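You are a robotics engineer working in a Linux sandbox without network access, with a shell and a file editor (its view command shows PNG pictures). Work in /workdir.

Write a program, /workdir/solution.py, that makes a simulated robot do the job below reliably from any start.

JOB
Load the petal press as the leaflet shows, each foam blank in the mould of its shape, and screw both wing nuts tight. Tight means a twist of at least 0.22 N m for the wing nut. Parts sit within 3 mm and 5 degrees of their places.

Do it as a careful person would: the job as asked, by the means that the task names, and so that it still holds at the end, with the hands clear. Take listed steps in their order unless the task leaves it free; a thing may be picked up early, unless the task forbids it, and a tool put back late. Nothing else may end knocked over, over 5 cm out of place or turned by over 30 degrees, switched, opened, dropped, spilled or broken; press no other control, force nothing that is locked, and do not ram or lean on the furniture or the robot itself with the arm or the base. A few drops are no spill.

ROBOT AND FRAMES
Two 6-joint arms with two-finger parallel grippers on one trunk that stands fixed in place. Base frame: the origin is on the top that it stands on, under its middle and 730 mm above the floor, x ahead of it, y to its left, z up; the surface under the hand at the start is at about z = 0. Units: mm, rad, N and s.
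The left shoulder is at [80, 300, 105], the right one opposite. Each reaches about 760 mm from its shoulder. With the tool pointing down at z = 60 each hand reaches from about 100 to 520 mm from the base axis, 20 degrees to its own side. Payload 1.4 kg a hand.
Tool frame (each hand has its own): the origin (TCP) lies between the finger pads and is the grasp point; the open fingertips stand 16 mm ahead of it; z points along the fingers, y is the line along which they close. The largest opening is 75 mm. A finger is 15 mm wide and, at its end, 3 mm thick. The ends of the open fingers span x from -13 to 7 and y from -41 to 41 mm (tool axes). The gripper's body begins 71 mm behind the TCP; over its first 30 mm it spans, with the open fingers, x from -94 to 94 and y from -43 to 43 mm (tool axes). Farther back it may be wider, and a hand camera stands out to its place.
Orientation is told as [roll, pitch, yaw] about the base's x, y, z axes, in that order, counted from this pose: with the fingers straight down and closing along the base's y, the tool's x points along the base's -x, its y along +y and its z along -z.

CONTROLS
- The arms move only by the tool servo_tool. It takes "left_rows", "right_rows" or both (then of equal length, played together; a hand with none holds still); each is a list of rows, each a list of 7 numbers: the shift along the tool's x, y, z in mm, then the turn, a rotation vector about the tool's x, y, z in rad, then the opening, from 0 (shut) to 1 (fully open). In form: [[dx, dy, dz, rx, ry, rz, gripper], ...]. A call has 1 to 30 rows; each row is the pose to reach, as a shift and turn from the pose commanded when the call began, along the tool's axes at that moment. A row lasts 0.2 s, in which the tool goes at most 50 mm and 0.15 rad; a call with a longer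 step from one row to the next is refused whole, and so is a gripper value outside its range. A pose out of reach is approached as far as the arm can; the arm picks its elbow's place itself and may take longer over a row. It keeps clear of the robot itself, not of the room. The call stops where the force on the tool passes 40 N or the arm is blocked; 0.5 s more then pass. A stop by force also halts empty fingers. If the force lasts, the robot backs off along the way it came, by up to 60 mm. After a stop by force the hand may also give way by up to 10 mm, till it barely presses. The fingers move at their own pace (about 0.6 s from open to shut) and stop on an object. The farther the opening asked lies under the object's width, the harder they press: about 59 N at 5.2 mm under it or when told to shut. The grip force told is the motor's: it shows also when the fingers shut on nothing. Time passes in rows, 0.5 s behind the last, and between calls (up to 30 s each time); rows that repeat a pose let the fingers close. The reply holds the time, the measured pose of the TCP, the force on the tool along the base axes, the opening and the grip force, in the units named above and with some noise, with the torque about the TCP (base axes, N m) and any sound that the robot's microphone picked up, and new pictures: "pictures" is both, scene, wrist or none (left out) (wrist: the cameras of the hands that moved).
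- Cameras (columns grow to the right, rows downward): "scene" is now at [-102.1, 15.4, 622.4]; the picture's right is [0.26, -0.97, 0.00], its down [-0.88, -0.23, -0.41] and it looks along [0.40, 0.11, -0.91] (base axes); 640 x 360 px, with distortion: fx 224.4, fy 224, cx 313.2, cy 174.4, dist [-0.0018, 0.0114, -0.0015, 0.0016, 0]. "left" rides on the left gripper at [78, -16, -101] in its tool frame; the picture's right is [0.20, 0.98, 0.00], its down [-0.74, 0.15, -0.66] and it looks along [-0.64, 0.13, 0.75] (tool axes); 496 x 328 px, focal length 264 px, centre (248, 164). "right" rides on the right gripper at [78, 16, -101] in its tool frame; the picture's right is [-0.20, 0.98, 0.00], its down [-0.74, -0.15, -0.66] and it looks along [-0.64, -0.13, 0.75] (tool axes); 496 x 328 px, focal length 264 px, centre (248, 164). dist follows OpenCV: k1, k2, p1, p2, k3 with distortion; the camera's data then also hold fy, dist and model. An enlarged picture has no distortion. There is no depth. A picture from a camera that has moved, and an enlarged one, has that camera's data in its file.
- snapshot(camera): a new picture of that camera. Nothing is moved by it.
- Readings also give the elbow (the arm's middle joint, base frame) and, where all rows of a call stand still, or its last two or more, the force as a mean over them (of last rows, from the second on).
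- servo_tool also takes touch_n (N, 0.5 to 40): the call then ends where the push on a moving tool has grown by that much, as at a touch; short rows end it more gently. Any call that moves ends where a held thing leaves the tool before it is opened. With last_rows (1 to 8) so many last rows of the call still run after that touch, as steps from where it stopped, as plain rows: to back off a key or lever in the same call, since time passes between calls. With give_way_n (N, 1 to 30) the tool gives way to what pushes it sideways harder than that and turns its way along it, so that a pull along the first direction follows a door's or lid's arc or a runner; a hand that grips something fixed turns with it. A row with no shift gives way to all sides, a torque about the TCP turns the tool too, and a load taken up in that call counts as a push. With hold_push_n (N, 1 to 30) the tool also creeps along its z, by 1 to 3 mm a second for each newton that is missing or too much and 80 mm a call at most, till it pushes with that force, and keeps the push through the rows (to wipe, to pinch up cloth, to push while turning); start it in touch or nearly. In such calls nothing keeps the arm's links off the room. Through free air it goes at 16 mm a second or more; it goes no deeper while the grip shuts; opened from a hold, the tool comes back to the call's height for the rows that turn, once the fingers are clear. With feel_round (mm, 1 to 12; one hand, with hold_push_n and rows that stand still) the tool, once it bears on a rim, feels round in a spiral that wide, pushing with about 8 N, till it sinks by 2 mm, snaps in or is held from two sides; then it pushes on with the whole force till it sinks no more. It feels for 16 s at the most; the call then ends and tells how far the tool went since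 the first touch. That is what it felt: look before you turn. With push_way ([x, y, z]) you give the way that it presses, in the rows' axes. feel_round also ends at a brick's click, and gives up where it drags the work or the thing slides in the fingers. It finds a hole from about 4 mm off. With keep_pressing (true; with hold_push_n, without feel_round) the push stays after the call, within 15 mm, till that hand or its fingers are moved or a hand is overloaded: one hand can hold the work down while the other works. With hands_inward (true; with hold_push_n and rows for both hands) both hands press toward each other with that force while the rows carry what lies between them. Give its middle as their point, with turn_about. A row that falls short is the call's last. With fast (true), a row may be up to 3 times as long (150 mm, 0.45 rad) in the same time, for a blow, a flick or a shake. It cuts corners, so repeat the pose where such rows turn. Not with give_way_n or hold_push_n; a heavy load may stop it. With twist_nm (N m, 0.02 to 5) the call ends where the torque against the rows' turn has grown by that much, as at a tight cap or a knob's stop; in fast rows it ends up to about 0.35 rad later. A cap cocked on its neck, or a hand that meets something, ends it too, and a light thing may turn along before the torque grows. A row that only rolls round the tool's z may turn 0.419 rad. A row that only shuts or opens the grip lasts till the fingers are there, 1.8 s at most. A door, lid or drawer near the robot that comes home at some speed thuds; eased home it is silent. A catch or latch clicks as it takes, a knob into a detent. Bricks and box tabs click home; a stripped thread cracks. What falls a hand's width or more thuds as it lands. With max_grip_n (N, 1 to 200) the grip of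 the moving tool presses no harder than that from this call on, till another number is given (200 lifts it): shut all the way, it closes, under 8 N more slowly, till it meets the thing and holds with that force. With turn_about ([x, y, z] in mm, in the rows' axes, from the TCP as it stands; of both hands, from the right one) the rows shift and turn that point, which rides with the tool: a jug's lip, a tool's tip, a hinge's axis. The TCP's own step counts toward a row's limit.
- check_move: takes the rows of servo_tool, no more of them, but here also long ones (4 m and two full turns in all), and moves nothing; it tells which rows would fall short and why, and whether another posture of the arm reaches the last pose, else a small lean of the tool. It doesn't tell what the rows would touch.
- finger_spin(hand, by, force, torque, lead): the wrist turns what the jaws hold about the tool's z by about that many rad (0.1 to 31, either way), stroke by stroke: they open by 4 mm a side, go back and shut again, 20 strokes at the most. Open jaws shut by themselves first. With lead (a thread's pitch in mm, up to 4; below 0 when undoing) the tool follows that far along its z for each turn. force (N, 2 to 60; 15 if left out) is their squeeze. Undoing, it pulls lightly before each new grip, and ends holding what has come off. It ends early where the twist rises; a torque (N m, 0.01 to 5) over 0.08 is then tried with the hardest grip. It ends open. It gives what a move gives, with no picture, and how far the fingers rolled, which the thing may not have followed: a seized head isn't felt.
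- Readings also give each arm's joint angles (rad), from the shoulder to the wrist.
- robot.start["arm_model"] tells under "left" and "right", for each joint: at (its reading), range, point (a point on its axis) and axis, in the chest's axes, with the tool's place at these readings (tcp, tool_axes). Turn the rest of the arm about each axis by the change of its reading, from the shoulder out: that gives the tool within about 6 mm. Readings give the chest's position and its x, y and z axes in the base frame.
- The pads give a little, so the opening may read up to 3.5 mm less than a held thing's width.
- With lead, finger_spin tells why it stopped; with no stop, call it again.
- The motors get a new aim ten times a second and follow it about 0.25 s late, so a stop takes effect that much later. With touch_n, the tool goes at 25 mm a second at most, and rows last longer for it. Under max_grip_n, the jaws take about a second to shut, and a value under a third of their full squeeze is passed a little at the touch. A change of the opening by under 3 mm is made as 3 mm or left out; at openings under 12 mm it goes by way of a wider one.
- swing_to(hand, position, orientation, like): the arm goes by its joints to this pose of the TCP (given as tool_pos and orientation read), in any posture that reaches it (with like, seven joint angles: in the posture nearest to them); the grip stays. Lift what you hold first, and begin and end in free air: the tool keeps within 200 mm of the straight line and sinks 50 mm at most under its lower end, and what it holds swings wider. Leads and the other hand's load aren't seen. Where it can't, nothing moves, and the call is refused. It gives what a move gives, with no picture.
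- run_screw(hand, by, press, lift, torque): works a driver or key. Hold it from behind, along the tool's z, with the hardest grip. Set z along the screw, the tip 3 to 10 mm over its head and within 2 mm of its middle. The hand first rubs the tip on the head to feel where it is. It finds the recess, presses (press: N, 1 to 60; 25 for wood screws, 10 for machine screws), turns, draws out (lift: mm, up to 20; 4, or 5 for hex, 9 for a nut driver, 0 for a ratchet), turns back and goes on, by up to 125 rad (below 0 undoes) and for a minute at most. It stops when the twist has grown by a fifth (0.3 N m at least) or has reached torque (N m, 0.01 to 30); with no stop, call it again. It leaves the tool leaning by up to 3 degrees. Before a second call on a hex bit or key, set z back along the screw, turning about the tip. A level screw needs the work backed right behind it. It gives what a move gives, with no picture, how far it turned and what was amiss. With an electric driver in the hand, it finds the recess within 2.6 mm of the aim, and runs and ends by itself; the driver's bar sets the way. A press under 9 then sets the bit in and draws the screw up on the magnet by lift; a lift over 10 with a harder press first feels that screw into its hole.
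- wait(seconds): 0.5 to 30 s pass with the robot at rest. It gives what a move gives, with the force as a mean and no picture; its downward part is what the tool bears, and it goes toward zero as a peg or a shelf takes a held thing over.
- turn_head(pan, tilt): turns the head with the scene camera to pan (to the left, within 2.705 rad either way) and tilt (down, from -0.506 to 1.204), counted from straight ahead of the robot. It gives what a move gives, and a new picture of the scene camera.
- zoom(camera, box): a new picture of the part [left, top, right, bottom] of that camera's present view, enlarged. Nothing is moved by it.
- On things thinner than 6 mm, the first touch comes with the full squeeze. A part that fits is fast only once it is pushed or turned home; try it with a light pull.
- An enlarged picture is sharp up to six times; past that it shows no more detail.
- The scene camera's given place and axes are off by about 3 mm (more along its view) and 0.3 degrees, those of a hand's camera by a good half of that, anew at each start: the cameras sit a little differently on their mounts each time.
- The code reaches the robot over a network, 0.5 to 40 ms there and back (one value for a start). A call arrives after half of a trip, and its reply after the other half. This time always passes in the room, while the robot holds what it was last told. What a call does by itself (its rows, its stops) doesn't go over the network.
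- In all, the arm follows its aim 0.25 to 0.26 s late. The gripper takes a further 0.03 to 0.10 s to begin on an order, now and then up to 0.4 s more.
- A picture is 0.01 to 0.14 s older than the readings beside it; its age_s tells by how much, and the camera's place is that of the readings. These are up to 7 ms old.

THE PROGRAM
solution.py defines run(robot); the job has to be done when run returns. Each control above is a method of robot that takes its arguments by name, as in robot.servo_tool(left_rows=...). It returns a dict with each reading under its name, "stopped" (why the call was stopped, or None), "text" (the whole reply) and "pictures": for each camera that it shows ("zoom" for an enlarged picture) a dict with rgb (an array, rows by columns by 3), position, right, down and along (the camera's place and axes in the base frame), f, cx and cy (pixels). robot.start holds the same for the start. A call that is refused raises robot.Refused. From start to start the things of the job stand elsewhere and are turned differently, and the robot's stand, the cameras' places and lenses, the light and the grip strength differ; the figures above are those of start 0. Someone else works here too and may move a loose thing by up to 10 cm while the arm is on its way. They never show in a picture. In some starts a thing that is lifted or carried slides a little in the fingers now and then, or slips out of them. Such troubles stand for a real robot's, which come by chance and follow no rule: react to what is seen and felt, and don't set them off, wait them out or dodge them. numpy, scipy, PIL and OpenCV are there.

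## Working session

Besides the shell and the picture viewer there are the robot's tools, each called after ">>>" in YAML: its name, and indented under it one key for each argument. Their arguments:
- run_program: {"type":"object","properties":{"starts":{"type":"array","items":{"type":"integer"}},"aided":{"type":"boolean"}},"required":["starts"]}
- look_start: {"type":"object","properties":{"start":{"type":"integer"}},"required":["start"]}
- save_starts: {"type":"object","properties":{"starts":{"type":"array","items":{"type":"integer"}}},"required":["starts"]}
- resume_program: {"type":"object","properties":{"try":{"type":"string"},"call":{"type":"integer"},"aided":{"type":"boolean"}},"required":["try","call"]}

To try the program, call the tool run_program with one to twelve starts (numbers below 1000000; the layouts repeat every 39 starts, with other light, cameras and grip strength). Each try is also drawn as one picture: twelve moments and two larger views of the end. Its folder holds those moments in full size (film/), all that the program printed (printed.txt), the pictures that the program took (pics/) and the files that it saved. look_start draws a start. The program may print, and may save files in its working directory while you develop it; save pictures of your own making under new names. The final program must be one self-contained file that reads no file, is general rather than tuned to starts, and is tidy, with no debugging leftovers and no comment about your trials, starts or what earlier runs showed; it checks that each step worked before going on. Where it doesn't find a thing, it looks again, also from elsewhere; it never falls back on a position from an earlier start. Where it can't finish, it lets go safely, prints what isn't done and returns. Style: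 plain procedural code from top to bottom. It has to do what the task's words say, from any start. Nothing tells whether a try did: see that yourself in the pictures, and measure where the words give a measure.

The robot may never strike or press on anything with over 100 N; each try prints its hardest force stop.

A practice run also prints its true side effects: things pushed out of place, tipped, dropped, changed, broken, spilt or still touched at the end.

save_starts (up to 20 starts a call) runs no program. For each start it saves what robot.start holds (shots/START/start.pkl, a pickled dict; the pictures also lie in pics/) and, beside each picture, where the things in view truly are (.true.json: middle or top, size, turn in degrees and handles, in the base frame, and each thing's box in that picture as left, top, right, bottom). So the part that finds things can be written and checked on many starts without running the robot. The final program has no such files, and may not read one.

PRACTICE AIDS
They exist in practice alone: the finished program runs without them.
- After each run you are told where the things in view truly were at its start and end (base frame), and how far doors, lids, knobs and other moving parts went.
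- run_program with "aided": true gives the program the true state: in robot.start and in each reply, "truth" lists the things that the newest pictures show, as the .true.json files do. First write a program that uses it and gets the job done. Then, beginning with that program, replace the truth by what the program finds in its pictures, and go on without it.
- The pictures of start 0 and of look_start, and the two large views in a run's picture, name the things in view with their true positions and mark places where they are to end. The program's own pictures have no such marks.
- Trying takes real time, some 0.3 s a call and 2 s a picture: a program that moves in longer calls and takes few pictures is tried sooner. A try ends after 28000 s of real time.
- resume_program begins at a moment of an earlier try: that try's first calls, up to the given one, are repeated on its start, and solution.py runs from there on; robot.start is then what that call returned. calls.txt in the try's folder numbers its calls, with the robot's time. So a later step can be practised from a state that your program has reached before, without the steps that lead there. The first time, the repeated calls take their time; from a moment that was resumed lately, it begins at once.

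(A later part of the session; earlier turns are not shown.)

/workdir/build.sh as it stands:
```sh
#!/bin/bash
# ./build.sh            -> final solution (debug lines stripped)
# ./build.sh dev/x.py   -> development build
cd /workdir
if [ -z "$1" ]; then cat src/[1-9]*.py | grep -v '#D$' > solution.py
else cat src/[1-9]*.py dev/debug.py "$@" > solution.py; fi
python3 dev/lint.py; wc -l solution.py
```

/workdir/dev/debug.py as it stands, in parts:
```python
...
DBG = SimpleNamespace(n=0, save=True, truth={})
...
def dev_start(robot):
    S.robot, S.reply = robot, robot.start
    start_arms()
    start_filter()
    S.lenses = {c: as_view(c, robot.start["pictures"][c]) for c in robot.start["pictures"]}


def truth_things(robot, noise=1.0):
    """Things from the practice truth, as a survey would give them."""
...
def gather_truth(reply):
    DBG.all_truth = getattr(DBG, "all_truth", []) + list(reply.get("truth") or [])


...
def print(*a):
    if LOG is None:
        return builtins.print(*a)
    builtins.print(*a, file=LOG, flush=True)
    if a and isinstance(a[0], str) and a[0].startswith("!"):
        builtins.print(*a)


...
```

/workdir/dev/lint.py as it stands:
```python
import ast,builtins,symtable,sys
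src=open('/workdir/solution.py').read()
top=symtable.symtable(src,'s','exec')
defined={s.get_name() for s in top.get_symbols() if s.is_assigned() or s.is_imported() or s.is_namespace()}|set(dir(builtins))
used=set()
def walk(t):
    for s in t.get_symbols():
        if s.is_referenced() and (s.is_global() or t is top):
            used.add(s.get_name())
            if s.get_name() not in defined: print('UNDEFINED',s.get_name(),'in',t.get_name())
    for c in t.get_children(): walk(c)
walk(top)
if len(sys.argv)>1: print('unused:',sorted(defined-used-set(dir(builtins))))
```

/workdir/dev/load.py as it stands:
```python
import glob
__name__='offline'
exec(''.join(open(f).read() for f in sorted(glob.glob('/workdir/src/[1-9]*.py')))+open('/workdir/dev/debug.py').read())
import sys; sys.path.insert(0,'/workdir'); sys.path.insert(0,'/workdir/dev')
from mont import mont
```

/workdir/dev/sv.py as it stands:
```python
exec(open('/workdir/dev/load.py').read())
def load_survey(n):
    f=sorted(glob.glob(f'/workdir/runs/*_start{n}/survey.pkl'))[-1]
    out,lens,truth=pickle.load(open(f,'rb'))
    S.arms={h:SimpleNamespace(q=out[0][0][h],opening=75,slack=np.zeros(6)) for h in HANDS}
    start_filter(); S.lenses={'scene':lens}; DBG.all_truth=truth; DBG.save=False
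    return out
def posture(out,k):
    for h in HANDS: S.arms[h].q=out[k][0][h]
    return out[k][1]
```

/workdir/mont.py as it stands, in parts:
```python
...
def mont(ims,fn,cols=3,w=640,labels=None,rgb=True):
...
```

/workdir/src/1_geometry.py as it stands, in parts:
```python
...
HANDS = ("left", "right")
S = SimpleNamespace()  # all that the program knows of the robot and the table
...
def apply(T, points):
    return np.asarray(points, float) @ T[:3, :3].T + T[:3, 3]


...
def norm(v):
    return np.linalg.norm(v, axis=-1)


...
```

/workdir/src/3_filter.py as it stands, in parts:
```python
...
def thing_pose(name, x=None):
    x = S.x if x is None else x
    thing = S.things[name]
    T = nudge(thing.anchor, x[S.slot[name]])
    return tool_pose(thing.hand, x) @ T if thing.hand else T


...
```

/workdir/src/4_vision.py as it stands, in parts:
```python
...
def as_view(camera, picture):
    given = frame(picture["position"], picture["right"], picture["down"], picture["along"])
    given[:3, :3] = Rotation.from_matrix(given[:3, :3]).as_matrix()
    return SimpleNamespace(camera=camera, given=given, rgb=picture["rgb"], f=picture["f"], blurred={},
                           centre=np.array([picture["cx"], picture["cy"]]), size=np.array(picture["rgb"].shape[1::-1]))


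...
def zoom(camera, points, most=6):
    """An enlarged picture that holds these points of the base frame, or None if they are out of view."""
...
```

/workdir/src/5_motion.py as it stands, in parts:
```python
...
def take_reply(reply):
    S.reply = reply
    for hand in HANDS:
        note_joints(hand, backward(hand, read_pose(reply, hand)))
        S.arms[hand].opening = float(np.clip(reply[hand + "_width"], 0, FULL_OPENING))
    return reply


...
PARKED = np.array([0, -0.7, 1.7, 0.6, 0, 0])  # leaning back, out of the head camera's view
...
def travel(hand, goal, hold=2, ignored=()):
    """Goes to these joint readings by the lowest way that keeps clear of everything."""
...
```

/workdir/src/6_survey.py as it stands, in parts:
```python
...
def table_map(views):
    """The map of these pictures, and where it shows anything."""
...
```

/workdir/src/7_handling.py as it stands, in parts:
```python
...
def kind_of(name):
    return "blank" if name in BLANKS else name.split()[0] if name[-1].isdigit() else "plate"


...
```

View /workdir/pics/a.png

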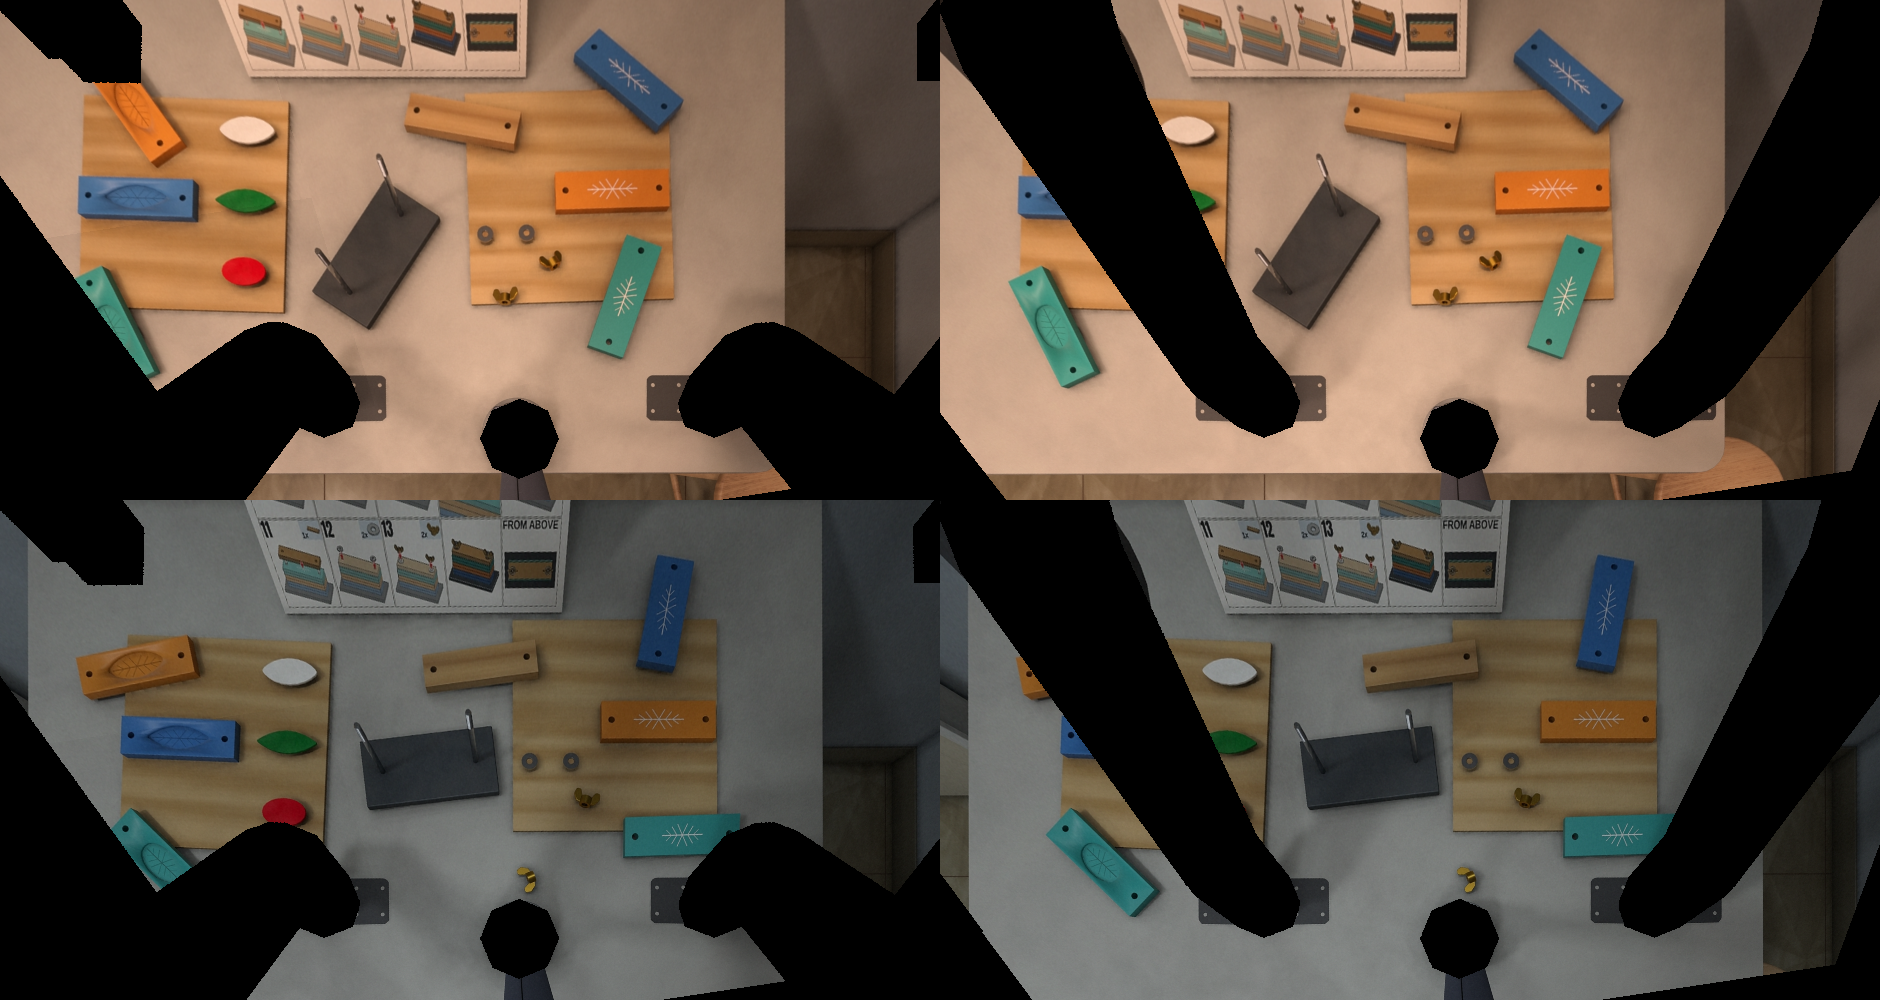

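```bash
cd /workdir && cat > dev/s1.py <<'EOF'


def tiles():
    lens, views = S.lenses["scene"], []
    for i, j in product(range(3), range(3)):
        low = lens.size * (i, j) * 0.32
        r = S.robot.zoom(camera="scene", box=[int(v) for v in (*low, *(low + lens.size * 0.36))])
        gather_truth(r)
        views.append(as_view("scene", r["pictures"]["zoom"]))
    return views


def run(robot):
    dev_start(robot)
    gather_truth(robot.start)
    out = []
    r = take_reply(robot.turn_head(pan=0.15, tilt=1.05))
    S.lenses["scene"] = as_view("scene", r["pictures"]["scene"])
    travel("right", PARKED)
    for posture in (PARKED + (0.2, 0, 0, 0, 0, 0), np.array([-0.6, 0.45, 0.85, 0.3, 0, 0])):
        travel("left", posture)
        out.append(({h: S.arms[h].q for h in HANDS}, tiles()))
    pickle.dump((out, S.lenses["scene"], DBG.all_truth), open("survey.pkl", "wb"))
EOF
./build.sh dev/s1.py
```

```text
1258 solution.py
```

>>> run_program:
  starts: [0,1,2,3,6,12,15,16,17,18]
  aided: true

```text
start 0: the program ran to its end; ended at 13 s after 22 calls; force stops 0; side effects: none; picture: runs/031_start0/film.png
truly, at the start (base frame, mm): press base middle [314.0, 95.0, 59.0], turned 49.0 degrees; petal mould middle [346.0, 477.0, 12.0], turned 58.0 degrees; leaf blank middle [360.0, 294.0, 16.0], turned -92.0 degrees; mould cover middle [495.0, -353.0, 12.0], turned -76.0 degrees; petal mould middle [510.0, 461.0, 12.0], turned -139.0 degrees; lily blank middle [465.0, 290.0, 16.0], turned -92.0 degrees; mould cover middle [392.0, -235.0, 12.0], turned 88.0 degrees; petal mould middle [211.0, 538.0, 12.0], turned 86.0 degrees; tulip blank middle [255.0, 298.0, 16.0], turned -92.0 degrees; mould cover middle [212.0, -353.0, 11.0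], turned 104.0 degrees; clamp bar middle [484.0, -31.0, 12.0], turned -79.0 degrees; washer middle [315.0, -65.0, 15.0], turned 90.0 degrees; washer middle [315.0, -127.0, 15.0], turned 90.0 degrees; wing nut middle [102.0, -32.0, 9.0], turned -149.0 degrees; wing nut middle [325.0, -206.0, 15.0], turned -149.0 degrees; parts board middle [364.0, 394.0, 7.0], turned -92.0 degrees
truly, at the end (base frame, mm): press base middle [314.0, 95.0, 59.0], turned 49.0 degrees; petal mould middle [346.0, 477.0, 12.0], turned 58.0 degrees; leaf blank middle [360.0, 294.0, 16.0], turned -92.0 degrees; mould cover middle [495.0, -353.0, 12.0], turned -76.0 degrees; petal mould middle [510.0, 461.0, 12.0], turned -139.0 degrees; lily blank middle [465.0, 290.0, 16.0], turned -92.0 degrees; mould cover middle [392.0, -235.0, 12.0], turned 88.0 degrees; petal mould middle [211.0, 538.0, 12.0], turned 86.0 degrees; tulip blank middle [255.0, 298.0, 16.0], turned -92.0 degrees; mould cover middle [212.0, -353.0, 11.0], turned 104.0 degrees; clamp bar middle [484.0, -31.0, 12.0], turned -79.0 degrees; washer middle [315.0, -65.0, 15.0], turned 90.0 degrees; washer middle [315.0, -127.0, 15.0], turned 90.0 degrees; wing nut middle [102.0, -32.0, 9.0], turned -149.0 degrees; wing nut middle [325.0, -206.0, 15.0], turned -149.0 degrees; leaflet middle [643.0, 95.0, 133.0], turned -90.0 degrees

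start 1: the program ran to its end; ended at 13 s after 22 calls; force stops 0; side effects: none; picture: runs/031_start1/film.png
truly, at the start (base frame, mm): press base middle [302.0, -7.0, 59.0], turned -80.0 degrees; petal mould middle [385.0, 331.0, 12.0], turned 95.0 degrees; leaf blank middle [375.0, 185.0, 16.0], turned -90.0 degrees; mould cover middle [455.0, -445.0, 12.0], turned 108.0 degrees; petal mould middle [536.0, 380.0, 12.0], turned -69.0 degrees; lily blank middle [480.0, 185.0, 16.0], turned -90.0 degrees; mould cover middle [412.0, -248.0, 12.0], turned 93.0 degrees; petal mould middle [205.0, 355.0, 11.0], turned 130.0 degrees; tulip blank middle [270.0, 185.0, 16.0], turned -90.0 degrees; mould cover middle [181.0, -419.0, 10.0], turned -67.0 degrees; clamp bar middle [425.0, -40.0, 7.0], turned -87.0 degrees; washer middle [286.0, -181.0, 15.0], turned 94.0 degrees; washer middle [290.0, -243.0, 15.0], turned 94.0 degrees; wing nut middle [141.0, -141.0, 9.0], turned -57.0 degrees; wing nut middle [288.0, -415.0, 15.0], turned -166.0 degrees; parts board middle [375.0, 285.0, 7.0], turned -90.0 degrees
truly, at the end (base frame, mm): press base middle [302.0, -7.0, 59.0], turned -80.0 degrees; petal mould middle [385.0, 331.0, 12.0], turned 95.0 degrees; leaf blank middle [375.0, 185.0, 16.0], turned -90.0 degrees; mould cover middle [455.0, -445.0, 12.0], turned 108.0 degrees; petal mould middle [536.0, 380.0, 12.0], turned -69.0 degrees; lily blank middle [480.0, 185.0, 16.0], turned -90.0 degrees; mould cover middle [412.0, -248.0, 12.0], turned 93.0 degrees; petal mould middle [205.0, 355.0, 11.0], turned 130.0 degrees; tulip blank middle [270.0, 185.0, 16.0], turned -90.0 degrees; mould cover middle [181.0, -419.0, 10.0],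 turned -67.0 degrees; clamp bar middle [425.0, -40.0, 7.0], turned -87.0 degrees; washer middle [286.0, -181.0, 15.0], turned 94.0 degrees; washer middle [290.0, -243.0, 15.0], turned 94.0 degrees; wing nut middle [141.0, -141.0, 9.0], turned -57.0 degrees; wing nut middle [288.0, -415.0, 15.0], turned -166.0 degrees; leaflet middle [648.0, 3.0, 133.0], turned -89.0 degrees

start 2: the program ran to its end; ended at 12 s after 22 calls; force stops 0; side effects: none; picture: runs/031_start2/film.png
truly, at the start (base frame, mm): press base middle [385.0, 252.0, 59.0], turned -48.0 degrees; petal mould middle [354.0, 649.0, 12.0], turned -55.0 degrees; leaf blank middle [351.0, 458.0, 16.0], turned -89.0 degrees; mould cover middle [506.0, -91.0, 12.0], turned 158.0 degrees; petal mould middle [502.0, 634.0, 12.0], turned -60.0 degrees; lily blank middle [456.0, 460.0, 16.0], turned -89.0 degrees; mould cover middle [375.0, -107.0, 12.0], turned -90.0 degrees; petal mould middle [149.0, 598.0, 10.0], turned 67.0 degrees; mould cover middle [270.0, -107.0, 12.0], turned -90.0 degrees; clamp bar middle [440.0, 67.0, 13.0], turned 16.0 degrees; washer middle [315.0, 85.0, 15.0], turned 90.0 degrees; washer middle [315.0, 23.0, 15.0], turned 90.0 degrees; wing nut middle [118.0, 12.0, 9.0], turned 3.0 degrees; wing nut middle [242.0, 94.0, 15.0], turned -13.0 degrees; leaflet middle [643.0, 245.0, 133.0], turned -90.0 degrees; parts board middle [375.0, -45.0, 7.0], turned -90.0 degrees
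truly, at the end (base frame, mm): press base middle [385.0, 252.0, 59.0], turned -48.0 degrees; petal mould middle [354.0, 649.0, 12.0], turned -55.0 degrees; leaf blank middle [351.0, 458.0, 16.0], turned -89.0 degrees; mould cover middle [506.0, -91.0, 12.0], turned 158.0 degrees; petal mould middle [502.0, 634.0, 12.0], turned -60.0 degrees; lily blank middle [456.0, 460.0, 16.0], turned -89.0 degrees; mould cover middle [375.0, -107.0, 12.0], turned -90.0 degrees; petal mould middle [149.0, 598.0, 10.0], turned 67.0 degrees; tulip blank middle [246.0, 455.0, 16.0], turned -89.0 degrees; mould cover middle [270.0, -107.0, 12.0], turned -90.0 degrees; clamp bar middle [440.0, 67.0, 13.0], turned 16.0 degrees; washer middle [315.0, 85.0, 15.0], turned 90.0 degrees; washer middle [315.0, 23.0, 15.0], turned 90.0 degrees; wing nut middle [118.0, 12.0, 9.0], turned 3.0 degrees; wing nut middle [242.0, 94.0, 15.0], turned -13.0 degrees; leaflet middle [643.0, 245.0, 133.0], turned -90.0 degrees

start 3: the program ran to its end; ended at 12 s after 22 calls; force stops 0; side effects: none; picture: runs/031_start3/film.png
truly, at the start (base frame, mm): press base middle [299.0, 285.0, 59.0], turned 10.0 degrees; petal mould middle [359.0, 590.0, 12.0], turned -91.0 degrees; leaf blank middle [356.0, 428.0, 16.0], turned -91.0 degrees; mould cover middle [541.0, -157.0, 11.0], turned 107.0 degrees; petal mould middle [484.0, 668.0, 12.0], turned 137.0 degrees; lily blank middle [461.0, 426.0, 16.0], turned -91.0 degrees; mould cover middle [362.0, -141.0, 12.0], turned -105.0 degrees; petal mould middle [221.0, 621.0, 12.0], turned 122.0 degrees; mould cover middle [270.0, -107.0, 12.0], turned -90.0 degrees; clamp bar middle [408.0, 73.0, 13.0], turned 58.0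 degrees; washer middle [315.0, 85.0, 15.0], turned 90.0 degrees; washer middle [315.0, 23.0, 15.0], turned 90.0 degrees; wing nut middle [117.0, 52.0, 9.0], turned 34.0 degrees; wing nut middle [251.0, 63.0, 15.0], turned -6.0 degrees; leaflet middle [644.0, 266.0, 133.0], turned -90.0 degrees; parts board middle [358.0, 528.0, 7.0], turned -91.0 degrees
truly, at the end (base frame, mm): press base middle [299.0, 285.0, 59.0], turned 10.0 degrees; petal mould middle [359.0, 590.0, 12.0], turned -91.0 degrees; leaf blank middle [356.0, 428.0, 16.0], turned -91.0 degrees; mould cover middle [541.0, -157.0, 11.0], turned 107.0 degrees; petal mould middle [484.0, 668.0, 12.0], turned 137.0 degrees; lily blank middle [461.0, 426.0, 16.0], turned -91.0 degrees; mould cover middle [362.0, -141.0, 12.0], turned -105.0 degrees; petal mould middle [221.0, 621.0, 12.0], turned 122.0 degrees; tulip blank middle [251.0, 430.0, 16.0], turned -91.0 degrees; mould cover middle [270.0, -107.0, 12.0], turned -90.0 degrees; clamp bar middle [408.0, 73.0, 13.0], turned 58.0 degrees; washer middle [315.0, 85.0, 15.0], turned 90.0 degrees; washer middle [315.0, 23.0, 15.0], turned 90.0 degrees; wing nut middle [117.0, 52.0, 9.0], turned 34.0 degrees; wing nut middle [251.0, 63.0, 15.0], turned -6.0 degrees; parts board middle [375.0, -45.0, 7.0], turned -90.0 degrees

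start 6: the program ran to its end; ended at 13 s after 22 calls; force stops 0; side effects: none; picture: runs/031_start6/film.png
truly, at the start (base frame, mm): press base middle [317.0, 214.0, 59.0], turned 173.0 degrees; petal mould middle [359.0, 550.0, 12.0], turned -99.0 degrees; leaf blank middle [375.0, 385.0, 16.0], turned -90.0 degrees; mould cover middle [506.0, -212.0, 12.0], turned -96.0 degrees; petal mould middle [544.0, 520.0, 11.0], turned -3.0 degrees; lily blank middle [480.0, 385.0, 16.0], turned -90.0 degrees; mould cover middle [364.0, -141.0, 12.0], turned 105.0 degrees; petal mould middle [205.0, 590.0, 11.0], turned -146.0 degrees; tulip blank middle [270.0, 385.0, 16.0], turned -90.0 degrees; mould cover middle [198.0, -51.0, 11.0], turned -159.0 degrees; clamp bar middle [437.0, 99.0, 7.0], turned -1.0 degrees; washer middle [315.0, 35.0, 15.0], turned 90.0 degrees; washer middle [315.0, -27.0, 15.0], turned 90.0 degrees; wing nut middle [59.0, -96.0, 9.0], turned -56.0 degrees; wing nut middle [240.0, 72.0, 8.0], turned 111.0 degrees; parts board middle [375.0, 485.0, 7.0], turned -90.0 degrees
truly, at the end (base frame, mm): press base middle [317.0, 214.0, 59.0], turned 173.0 degrees; petal mould middle [359.0, 550.0, 12.0], turned -99.0 degrees; leaf blank middle [375.0, 385.0, 16.0], turned -90.0 degrees; mould cover middle [506.0, -212.0, 12.0], turned -96.0 degrees; petal mould middle [544.0, 520.0, 11.0], turned -3.0 degrees; lily blank middle [480.0, 385.0, 16.0], turned -90.0 degrees; mould cover middle [364.0, -141.0, 12.0], turned 105.0 degrees; petal mould middle [205.0, 590.0, 11.0], turned -146.0 degrees; mould cover middle [198.0, -51.0, 11.0], turned -159.0 degrees; clamp bar middle [437.0, 99.0, 7.0], turned -1.0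 degrees; washer middle [315.0, 35.0, 15.0], turned 90.0 degrees; washer middle [315.0, -27.0, 15.0], turned 90.0 degrees; wing nut middle [59.0, -96.0, 9.0], turned -56.0 degrees; wing nut middle [240.0, 72.0, 8.0], turned 111.0 degrees; leaflet middle [646.0, 162.0, 133.0], turned -90.0 degrees; parts board middle [375.0, -95.0, 7.0], turned -90.0 degrees

start 12: the program ran to its end; ended at 14 s after 22 calls; force stops 0; side effects: none; picture: runs/031_start12/film.png
truly, at the start (base frame, mm): press base middle [394.0, 256.0, 59.0], turned 163.0 degrees; petal mould middle [373.0, 596.0, 12.0], turned -90.0 degrees; leaf blank middle [374.0, 434.0, 16.0], turned -90.0 degrees; mould cover middle [456.0, -116.0, 12.0], turned 85.0 degrees; petal mould middle [532.0, 566.0, 12.0], turned -42.0 degrees; lily blank middle [479.0, 435.0, 16.0], turned -90.0 degrees; mould cover middle [375.0, -107.0, 12.0], turned -90.0 degrees; petal mould middle [201.0, 619.0, 11.0], turned -31.0 degrees; tulip blank middle [269.0, 434.0, 16.0], turned -90.0 degrees; mould cover middle [237.0, -134.0, 12.0], turned -62.0 degrees; clamp bar middle [440.0, 55.0, 13.0], turned 0.0 degrees; washer middle [315.0, 85.0, 15.0], turned 90.0 degrees; washer middle [315.0, 23.0, 15.0], turned 90.0 degrees; wing nut middle [226.0, -3.0, 15.0], turned -127.0 degrees; wing nut middle [149.0, 76.0, 9.0], turned -180.0 degrees; parts board middle [373.0, 534.0, 7.0], turned -90.0 degrees
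truly, at the end (base frame, mm): press base middle [394.0, 256.0, 59.0], turned 163.0 degrees; petal mould middle [373.0, 596.0, 12.0], turned -90.0 degrees; leaf blank middle [374.0, 434.0, 16.0], turned -90.0 degrees; mould cover middle [456.0, -116.0, 12.0], turned 85.0 degrees; petal mould middle [532.0, 566.0, 12.0], turned -42.0 degrees; lily blank middle [479.0, 435.0, 16.0], turned -90.0 degrees; mould cover middle [375.0, -107.0, 12.0], turned -90.0 degrees; petal mould middle [201.0, 619.0, 11.0], turned -31.0 degrees; tulip blank middle [269.0, 434.0, 16.0], turned -90.0 degrees; mould cover middle [237.0, -134.0, 12.0], turned -62.0 degrees; clamp bar middle [440.0, 55.0, 13.0], turned 0.0 degrees; washer middle [315.0, 85.0, 15.0], turned 90.0 degrees; washer middle [315.0, 23.0, 15.0], turned 90.0 degrees; wing nut middle [226.0, -3.0, 15.0], turned -127.0 degrees; wing nut middle [149.0, 76.0, 9.0], turned -180.0 degrees

start 15: the program ran to its end; ended at 13 s after 22 calls; force stops 0; side effects: none; picture: runs/031_start15/film.png
truly, at the start (base frame, mm): press base middle [315.0, 201.0, 59.0], turned 40.0 degrees; petal mould middle [352.0, 637.0, 12.0], turned 172.0 degrees; leaf blank middle [375.0, 385.0, 16.0], turned -90.0 degrees; mould cover middle [489.0, -217.0, 12.0], turned -119.0 degrees; petal mould middle [541.0, 528.0, 12.0], turned 178.0 degrees; lily blank middle [480.0, 385.0, 16.0], turned -90.0 degrees; mould cover middle [375.0, -157.0, 12.0], turned -90.0 degrees; petal mould middle [109.0, 491.0, 6.0], turned 116.0 degrees; tulip blank middle [270.0, 385.0, 16.0], turned -90.0 degrees; mould cover middle [199.0, -197.0, 11.0], turned 170.0 degrees; clamp bar middle [492.0, -24.0, 13.0], turned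 84.0 degrees; washer middle [315.0, 35.0, 15.0], turned 90.0 degrees; washer middle [315.0, -27.0, 15.0], turned 90.0 degrees; wing nut middle [171.0, 35.0, 9.0], turned 53.0 degrees; wing nut middle [253.0, -81.0, 15.0], turned 172.0 degrees; parts board middle [375.0, 485.0, 7.0], turned -90.0 degrees
truly, at the end (base frame, mm): press base middle [315.0, 201.0, 59.0], turned 40.0 degrees; petal mould middle [352.0, 637.0, 12.0], turned 172.0 degrees; leaf blank middle [375.0, 385.0, 16.0], turned -90.0 degrees; mould cover middle [489.0, -217.0, 12.0], turned -119.0 degrees; petal mould middle [541.0, 528.0, 12.0], turned 178.0 degrees; lily blank middle [480.0, 385.0, 16.0], turned -90.0 degrees; mould cover middle [375.0, -157.0, 12.0], turned -90.0 degrees; petal mould middle [109.0, 491.0, 6.0], turned 116.0 degrees; tulip blank middle [270.0, 385.0, 16.0], turned -90.0 degrees; mould cover middle [199.0, -197.0, 11.0], turned 170.0 degrees; clamp bar middle [492.0, -24.0, 13.0], turned 84.0 degrees; washer middle [315.0, 35.0, 15.0], turned 90.0 degrees; washer middle [315.0, -27.0, 15.0], turned 90.0 degrees; wing nut middle [171.0, 35.0, 9.0], turned 53.0 degrees; wing nut middle [253.0, -81.0, 15.0], turned 172.0 degrees; leaflet middle [643.0, 195.0, 133.0], turned -90.0 degrees

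start 16: the program ran to its end; ended at 12 s after 22 calls; force stops 0; side effects: none; picture: runs/031_start16/film.png
truly, at the start (base frame, mm): press base middle [309.0, 229.0, 59.0], turned -10.0 degrees; petal mould middle [354.0, 636.0, 12.0], turned 78.0 degrees; leaf blank middle [363.0, 404.0, 16.0], turned -92.0 degrees; mould cover middle [492.0, -132.0, 12.0], turned 93.0 degrees; petal mould middle [539.0, 573.0, 11.0], turned 63.0 degrees; lily blank middle [468.0, 400.0, 16.0], turned -92.0 degrees; mould cover middle [375.0, -157.0, 12.0], turned -90.0 degrees; petal mould middle [203.0, 522.0, 12.0], turned 17.0 degrees; tulip blank middle [258.0, 408.0, 16.0], turned -92.0 degrees; mould cover middle [226.0, -164.0, 12.0], turned 10.0 degrees; clamp bar middle [440.0, 5.0, 13.0], turned 0.0 degrees; washer middle [315.0, 35.0, 15.0], turned 90.0 degrees; washer middle [315.0, -27.0, 15.0], turned 90.0 degrees; wing nut middle [116.0, -45.0, 9.0], turned 104.0 degrees; wing nut middle [161.0, 14.0, 9.0], turned 143.0 degrees; parts board middle [375.0, -95.0, 7.0], turned -90.0 degrees
truly, at the end (base frame, mm): press base middle [309.0, 229.0, 59.0], turned -10.0 degrees; petal mould middle [354.0, 636.0, 12.0], turned 78.0 degrees; leaf blank middle [363.0, 404.0, 16.0], turned -92.0 degrees; mould cover middle [492.0, -132.0, 12.0], turned 93.0 degrees; petal mould middle [539.0, 573.0, 11.0], turned 63.0 degrees; lily blank middle [468.0, 400.0, 16.0], turned -92.0 degrees; mould cover middle [375.0, -157.0, 12.0], turned -90.0 degrees; petal mould middle [203.0, 522.0, 12.0], turned 17.0 degrees; mould cover middle [226.0, -164.0, 12.0], turned 10.0 degrees; clamp bar middle [440.0, 5.0, 13.0], turned 0.0 degrees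; washer middle [315.0, 35.0, 15.0], turned 90.0 degrees; washer middle [315.0, -27.0, 15.0], turned 90.0 degrees; wing nut middle [116.0, -45.0, 9.0], turned 104.0 degrees; wing nut middle [161.0, 14.0, 9.0], turned 143.0 degrees; leaflet middle [643.0, 195.0, 133.0], turned -90.0 degrees; parts board middle [375.0, -95.0, 7.0], turned -90.0 degrees

start 17: the program ran to its end; ended at 13 s after 22 calls; force stops 0; side effects: none; picture: runs/031_start17/film.png
truly, at the start (base frame, mm): press base middle [404.0, 150.0, 59.0], turned 139.0 degrees; petal mould middle [367.0, 551.0, 12.0], turned 102.0 degrees; leaf blank middle [345.0, 341.0, 16.0], turned -96.0 degrees; mould cover middle [505.0, -279.0, 12.0], turned -104.0 degrees; petal mould middle [481.0, 571.0, 12.0], turned -89.0 degrees; lily blank middle [449.0, 330.0, 16.0], turned -96.0 degrees; mould cover middle [375.0, -207.0, 12.0], turned -90.0 degrees; petal mould middle [180.0, 495.0, 11.0], turned 168.0 degrees; tulip blank middle [241.0, 352.0, 16.0], turned -96.0 degrees; mould cover middle [240.0, -210.0, 12.0], turned 24.0 degrees; clamp bar middle [440.0, -45.0, 13.0], turned 0.0 degrees; washer middle [315.0, -15.0, 15.0], turned 90.0 degrees; washer middle [315.0, -77.0, 15.0], turned 90.0 degrees; wing nut middle [219.0, 29.0, 9.0], turned 91.0 degrees; wing nut middle [170.0, -82.0, 9.0], turned -138.0 degrees; parts board middle [356.0, 440.0, 7.0], turned -96.0 degrees
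truly, at the end (base frame, mm): press base middle [404.0, 150.0, 59.0], turned 139.0 degrees; petal mould middle [367.0, 551.0, 12.0], turned 102.0 degrees; leaf blank middle [345.0, 341.0, 16.0], turned -96.0 degrees; mould cover middle [505.0, -279.0, 12.0], turned -104.0 degrees; petal mould middle [481.0, 571.0, 12.0], turned -89.0 degrees; lily blank middle [449.0, 330.0, 16.0], turned -96.0 degrees; mould cover middle [375.0, -207.0, 12.0], turned -90.0 degrees; petal mould middle [180.0, 495.0, 11.0], turned 168.0 degrees; tulip blank middle [241.0, 352.0, 16.0], turned -96.0 degrees; mould cover middle [240.0, -210.0, 12.0], turned 24.0 degrees; clamp bar middle [440.0, -45.0, 13.0], turned 0.0 degrees; washer middle [315.0, -15.0, 15.0], turned 90.0 degrees; washer middle [315.0, -77.0, 15.0], turned 90.0 degrees; wing nut middle [219.0, 29.0, 9.0], turned 91.0 degrees; wing nut middle [170.0, -82.0, 9.0], turned -138.0 degrees; leaflet middle [643.0, 145.0, 133.0], turned -90.0 degrees

start 18: the program ran to its end; ended at 13 s after 22 calls; force stops 0; side effects: none; picture: runs/031_start18/film.png
truly, at the start (base frame, mm): press base middle [305.0, 205.0, 59.0], turned 73.0 degrees; petal mould middle [360.0, 580.0, 12.0], turned -92.0 degrees; leaf blank middle [355.0, 418.0, 16.0], turned -92.0 degrees; mould cover middle [527.0, -151.0, 12.0], turned -29.0 degrees; petal mould middle [532.0, 623.0, 11.0], turned -106.0 degrees; lily blank middle [460.0, 414.0, 16.0], turned -92.0 degrees; mould cover middle [375.0, -157.0, 12.0], turned -90.0 degrees; petal mould middle [62.0, 510.0, 6.0], turned -120.0 degrees; tulip blank middle [250.0, 422.0, 16.0], turned -92.0 degrees; mould cover middle [195.0, -104.0, 11.0], turned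 -177.0 degrees; clamp bar middle [456.0, 96.0, 11.0], turned -67.0 degrees; washer middle [315.0, 35.0, 15.0], turned 90.0 degrees; washer middle [315.0, -27.0, 15.0], turned 90.0 degrees; wing nut middle [258.0, -224.0, 15.0], turned -168.0 degrees; wing nut middle [307.0, -167.0, 15.0], turned 170.0 degrees; parts board middle [358.0, 518.0, 7.0], turned -92.0 degrees
truly, at the end (base frame, mm): press base middle [305.0, 205.0, 59.0], turned 73.0 degrees; petal mould middle [360.0, 580.0, 12.0], turned -92.0 degrees; leaf blank middle [355.0, 418.0, 16.0], turned -92.0 degrees; mould cover middle [527.0, -151.0, 12.0], turned -29.0 degrees; petal mould middle [532.0, 623.0, 11.0], turned -106.0 degrees; lily blank middle [460.0, 414.0, 16.0], turned -92.0 degrees; mould cover middle [375.0, -157.0, 12.0], turned -90.0 degrees; petal mould middle [62.0, 510.0, 6.0], turned -120.0 degrees; tulip blank middle [250.0, 422.0, 16.0], turned -92.0 degrees; mould cover middle [195.0, -104.0, 11.0], turned -177.0 degrees; clamp bar middle [456.0, 96.0, 11.0], turned -67.0 degrees; washer middle [315.0, 35.0, 15.0], turned 90.0 degrees; washer middle [315.0, -27.0, 15.0], turned 90.0 degrees; wing nut middle [258.0, -224.0, 15.0], turned -168.0 degrees; wing nut middle [307.0, -167.0, 15.0], turned 170.0 degrees; leaflet middle [643.0, 195.0, 133.0], turned -90.0 degrees
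```

```bash
cd /workdir
cat > /tmp/t.py <<'EOF'
exec(open('/workdir/dev/sv.py').read())
ims=[]; stats={}; maps={}
for n in (0,1,2,3,4,6,8,12,15,16,17,18):
    out=load_survey(n)
    c,seen=table_map(posture(out,0)); c2,s2=table_map(posture(out,1))
    c[~seen]=c2[~seen]; seen|=s2
    mid=seen&(np.abs(GRID[...,1]-100)<450)&(GRID[...,0]>0)&(GRID[...,0]<480)
    L=np.log(c[mid]+4); ch=(L[:,[0,2]]-L[:,[1]])
    H,ex,ey=np.histogram2d(*ch.T,bins=60,range=[(-.6,.6)]*2); H=cv2.GaussianBlur(H,(0,0),1); i,j=np.unravel_index(H.argmax(),H.shape)
    near=norm(ch-(ex[i]+.01,ey[j]+.01))<0.06
    white=np.median(c[mid][near],0)
    W=c/white; maps[n]=(W,seen)
    ims.append(np.clip(W*150,0,255)[::-1,::-1].astype(np.uint8))
    truth_things(None)
    print(n,white,near.mean().round(2))
    for name in S.things:
        T=thing_pose(name)
        pts={'plate':[(x,y,0) for x in (-55,55,-60,60) for y in (-15,15)],'blank':[(x,y,0) for x in (-10,0,10) for y in (-5,5)],'washer':[(8,0,0),(0,8,0),(-8,0,0),(0,-8,0)],'nut':[(0,0,6),(0,2,6),(0,-2,6)]}[kind_of(name)]
        ij=((apply(T,pts)[:,:2]-GRID[0,0,:2])/CELL).round().astype(int)
        v=np.log(np.median(W[ij[:,0],ij[:,1]],0)+0.03)
        stats.setdefault(name.replace(' 1','').replace(' 2','').replace(' mould','').replace(' cover',''),[]).append((v[0]-v[1],v[2]-v[1],v.mean()))
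for k,v in stats.items(): v=np.array(v); print(k,np.median(v,0),np.percentile(v,5,0),np.percentile(v,95,0))
pickle.dump(maps,open('/tmp/maps.pkl','wb'))
mont(ims,'/workdir/pics/a.png',cols=3,w=620)
EOF
python3 /tmp/t.py
```

```text
0 [193.89 175.2  155.44] 0.49
1 [182.42 172.98 165.22] 0.53
2 [159.08 151.1  142.11] 0.61
3 [147.55 145.39 136.4 ] 0.58
4 [188.51 152.44 126.55] 0.57
6 [164.48 164.93 165.23] 0.55
8 [105.27 107.45 105.21] 0.43
12 [200.15 186.18 174.45] 0.6
15 [191.06 180.2  170.68] 0.54
16 [204.88 195.86 183.32] 0.55
17 [182.89 175.89 164.39] 0.5
18 [172.4  189.26 190.01] 0.54
base [-0.06  0.07 -0.82] [-0.08  0.06 -0.89] [-0.04  0.09 -0.77]
bar [ 0.21 -0.36 -0.24] [ 0.19 -0.39 -0.38] [ 0.24 -0.32 -0.12]
leaf [-1.24 -0.75 -0.99] [-1.39 -0.79 -1.2 ] [-1.17 -0.71 -0.92]
lily [-0.02  0.02  0.31] [-0.04  0.    0.29] [-0.    0.05  0.37]
tulip [ 2.18  0.56 -1.12] [ 2.06  0.5  -1.25] [ 2.44  0.72 -1.01]
teal [-0.86  0.02 -0.37] [-0.94  0.01 -0.59] [-0.76  0.03 -0.21]
blue [-0.57  0.46 -0.54] [-0.61  0.41 -0.64] [-0.51  0.48 -0.26]
orange [ 0.44 -0.84 -0.43] [ 0.41 -0.92 -0.53] [ 0.47 -0.7  -0.28]
washer [ 0.09 -0.11 -0.59] [ 0.   -0.21 -0.79] [ 0.16  0.01 -0.42]
nut [ 0.23 -0.91 -0.98] [ 0.07 -1.16 -1.43] [ 0.37 -0.12 -0.09]
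```

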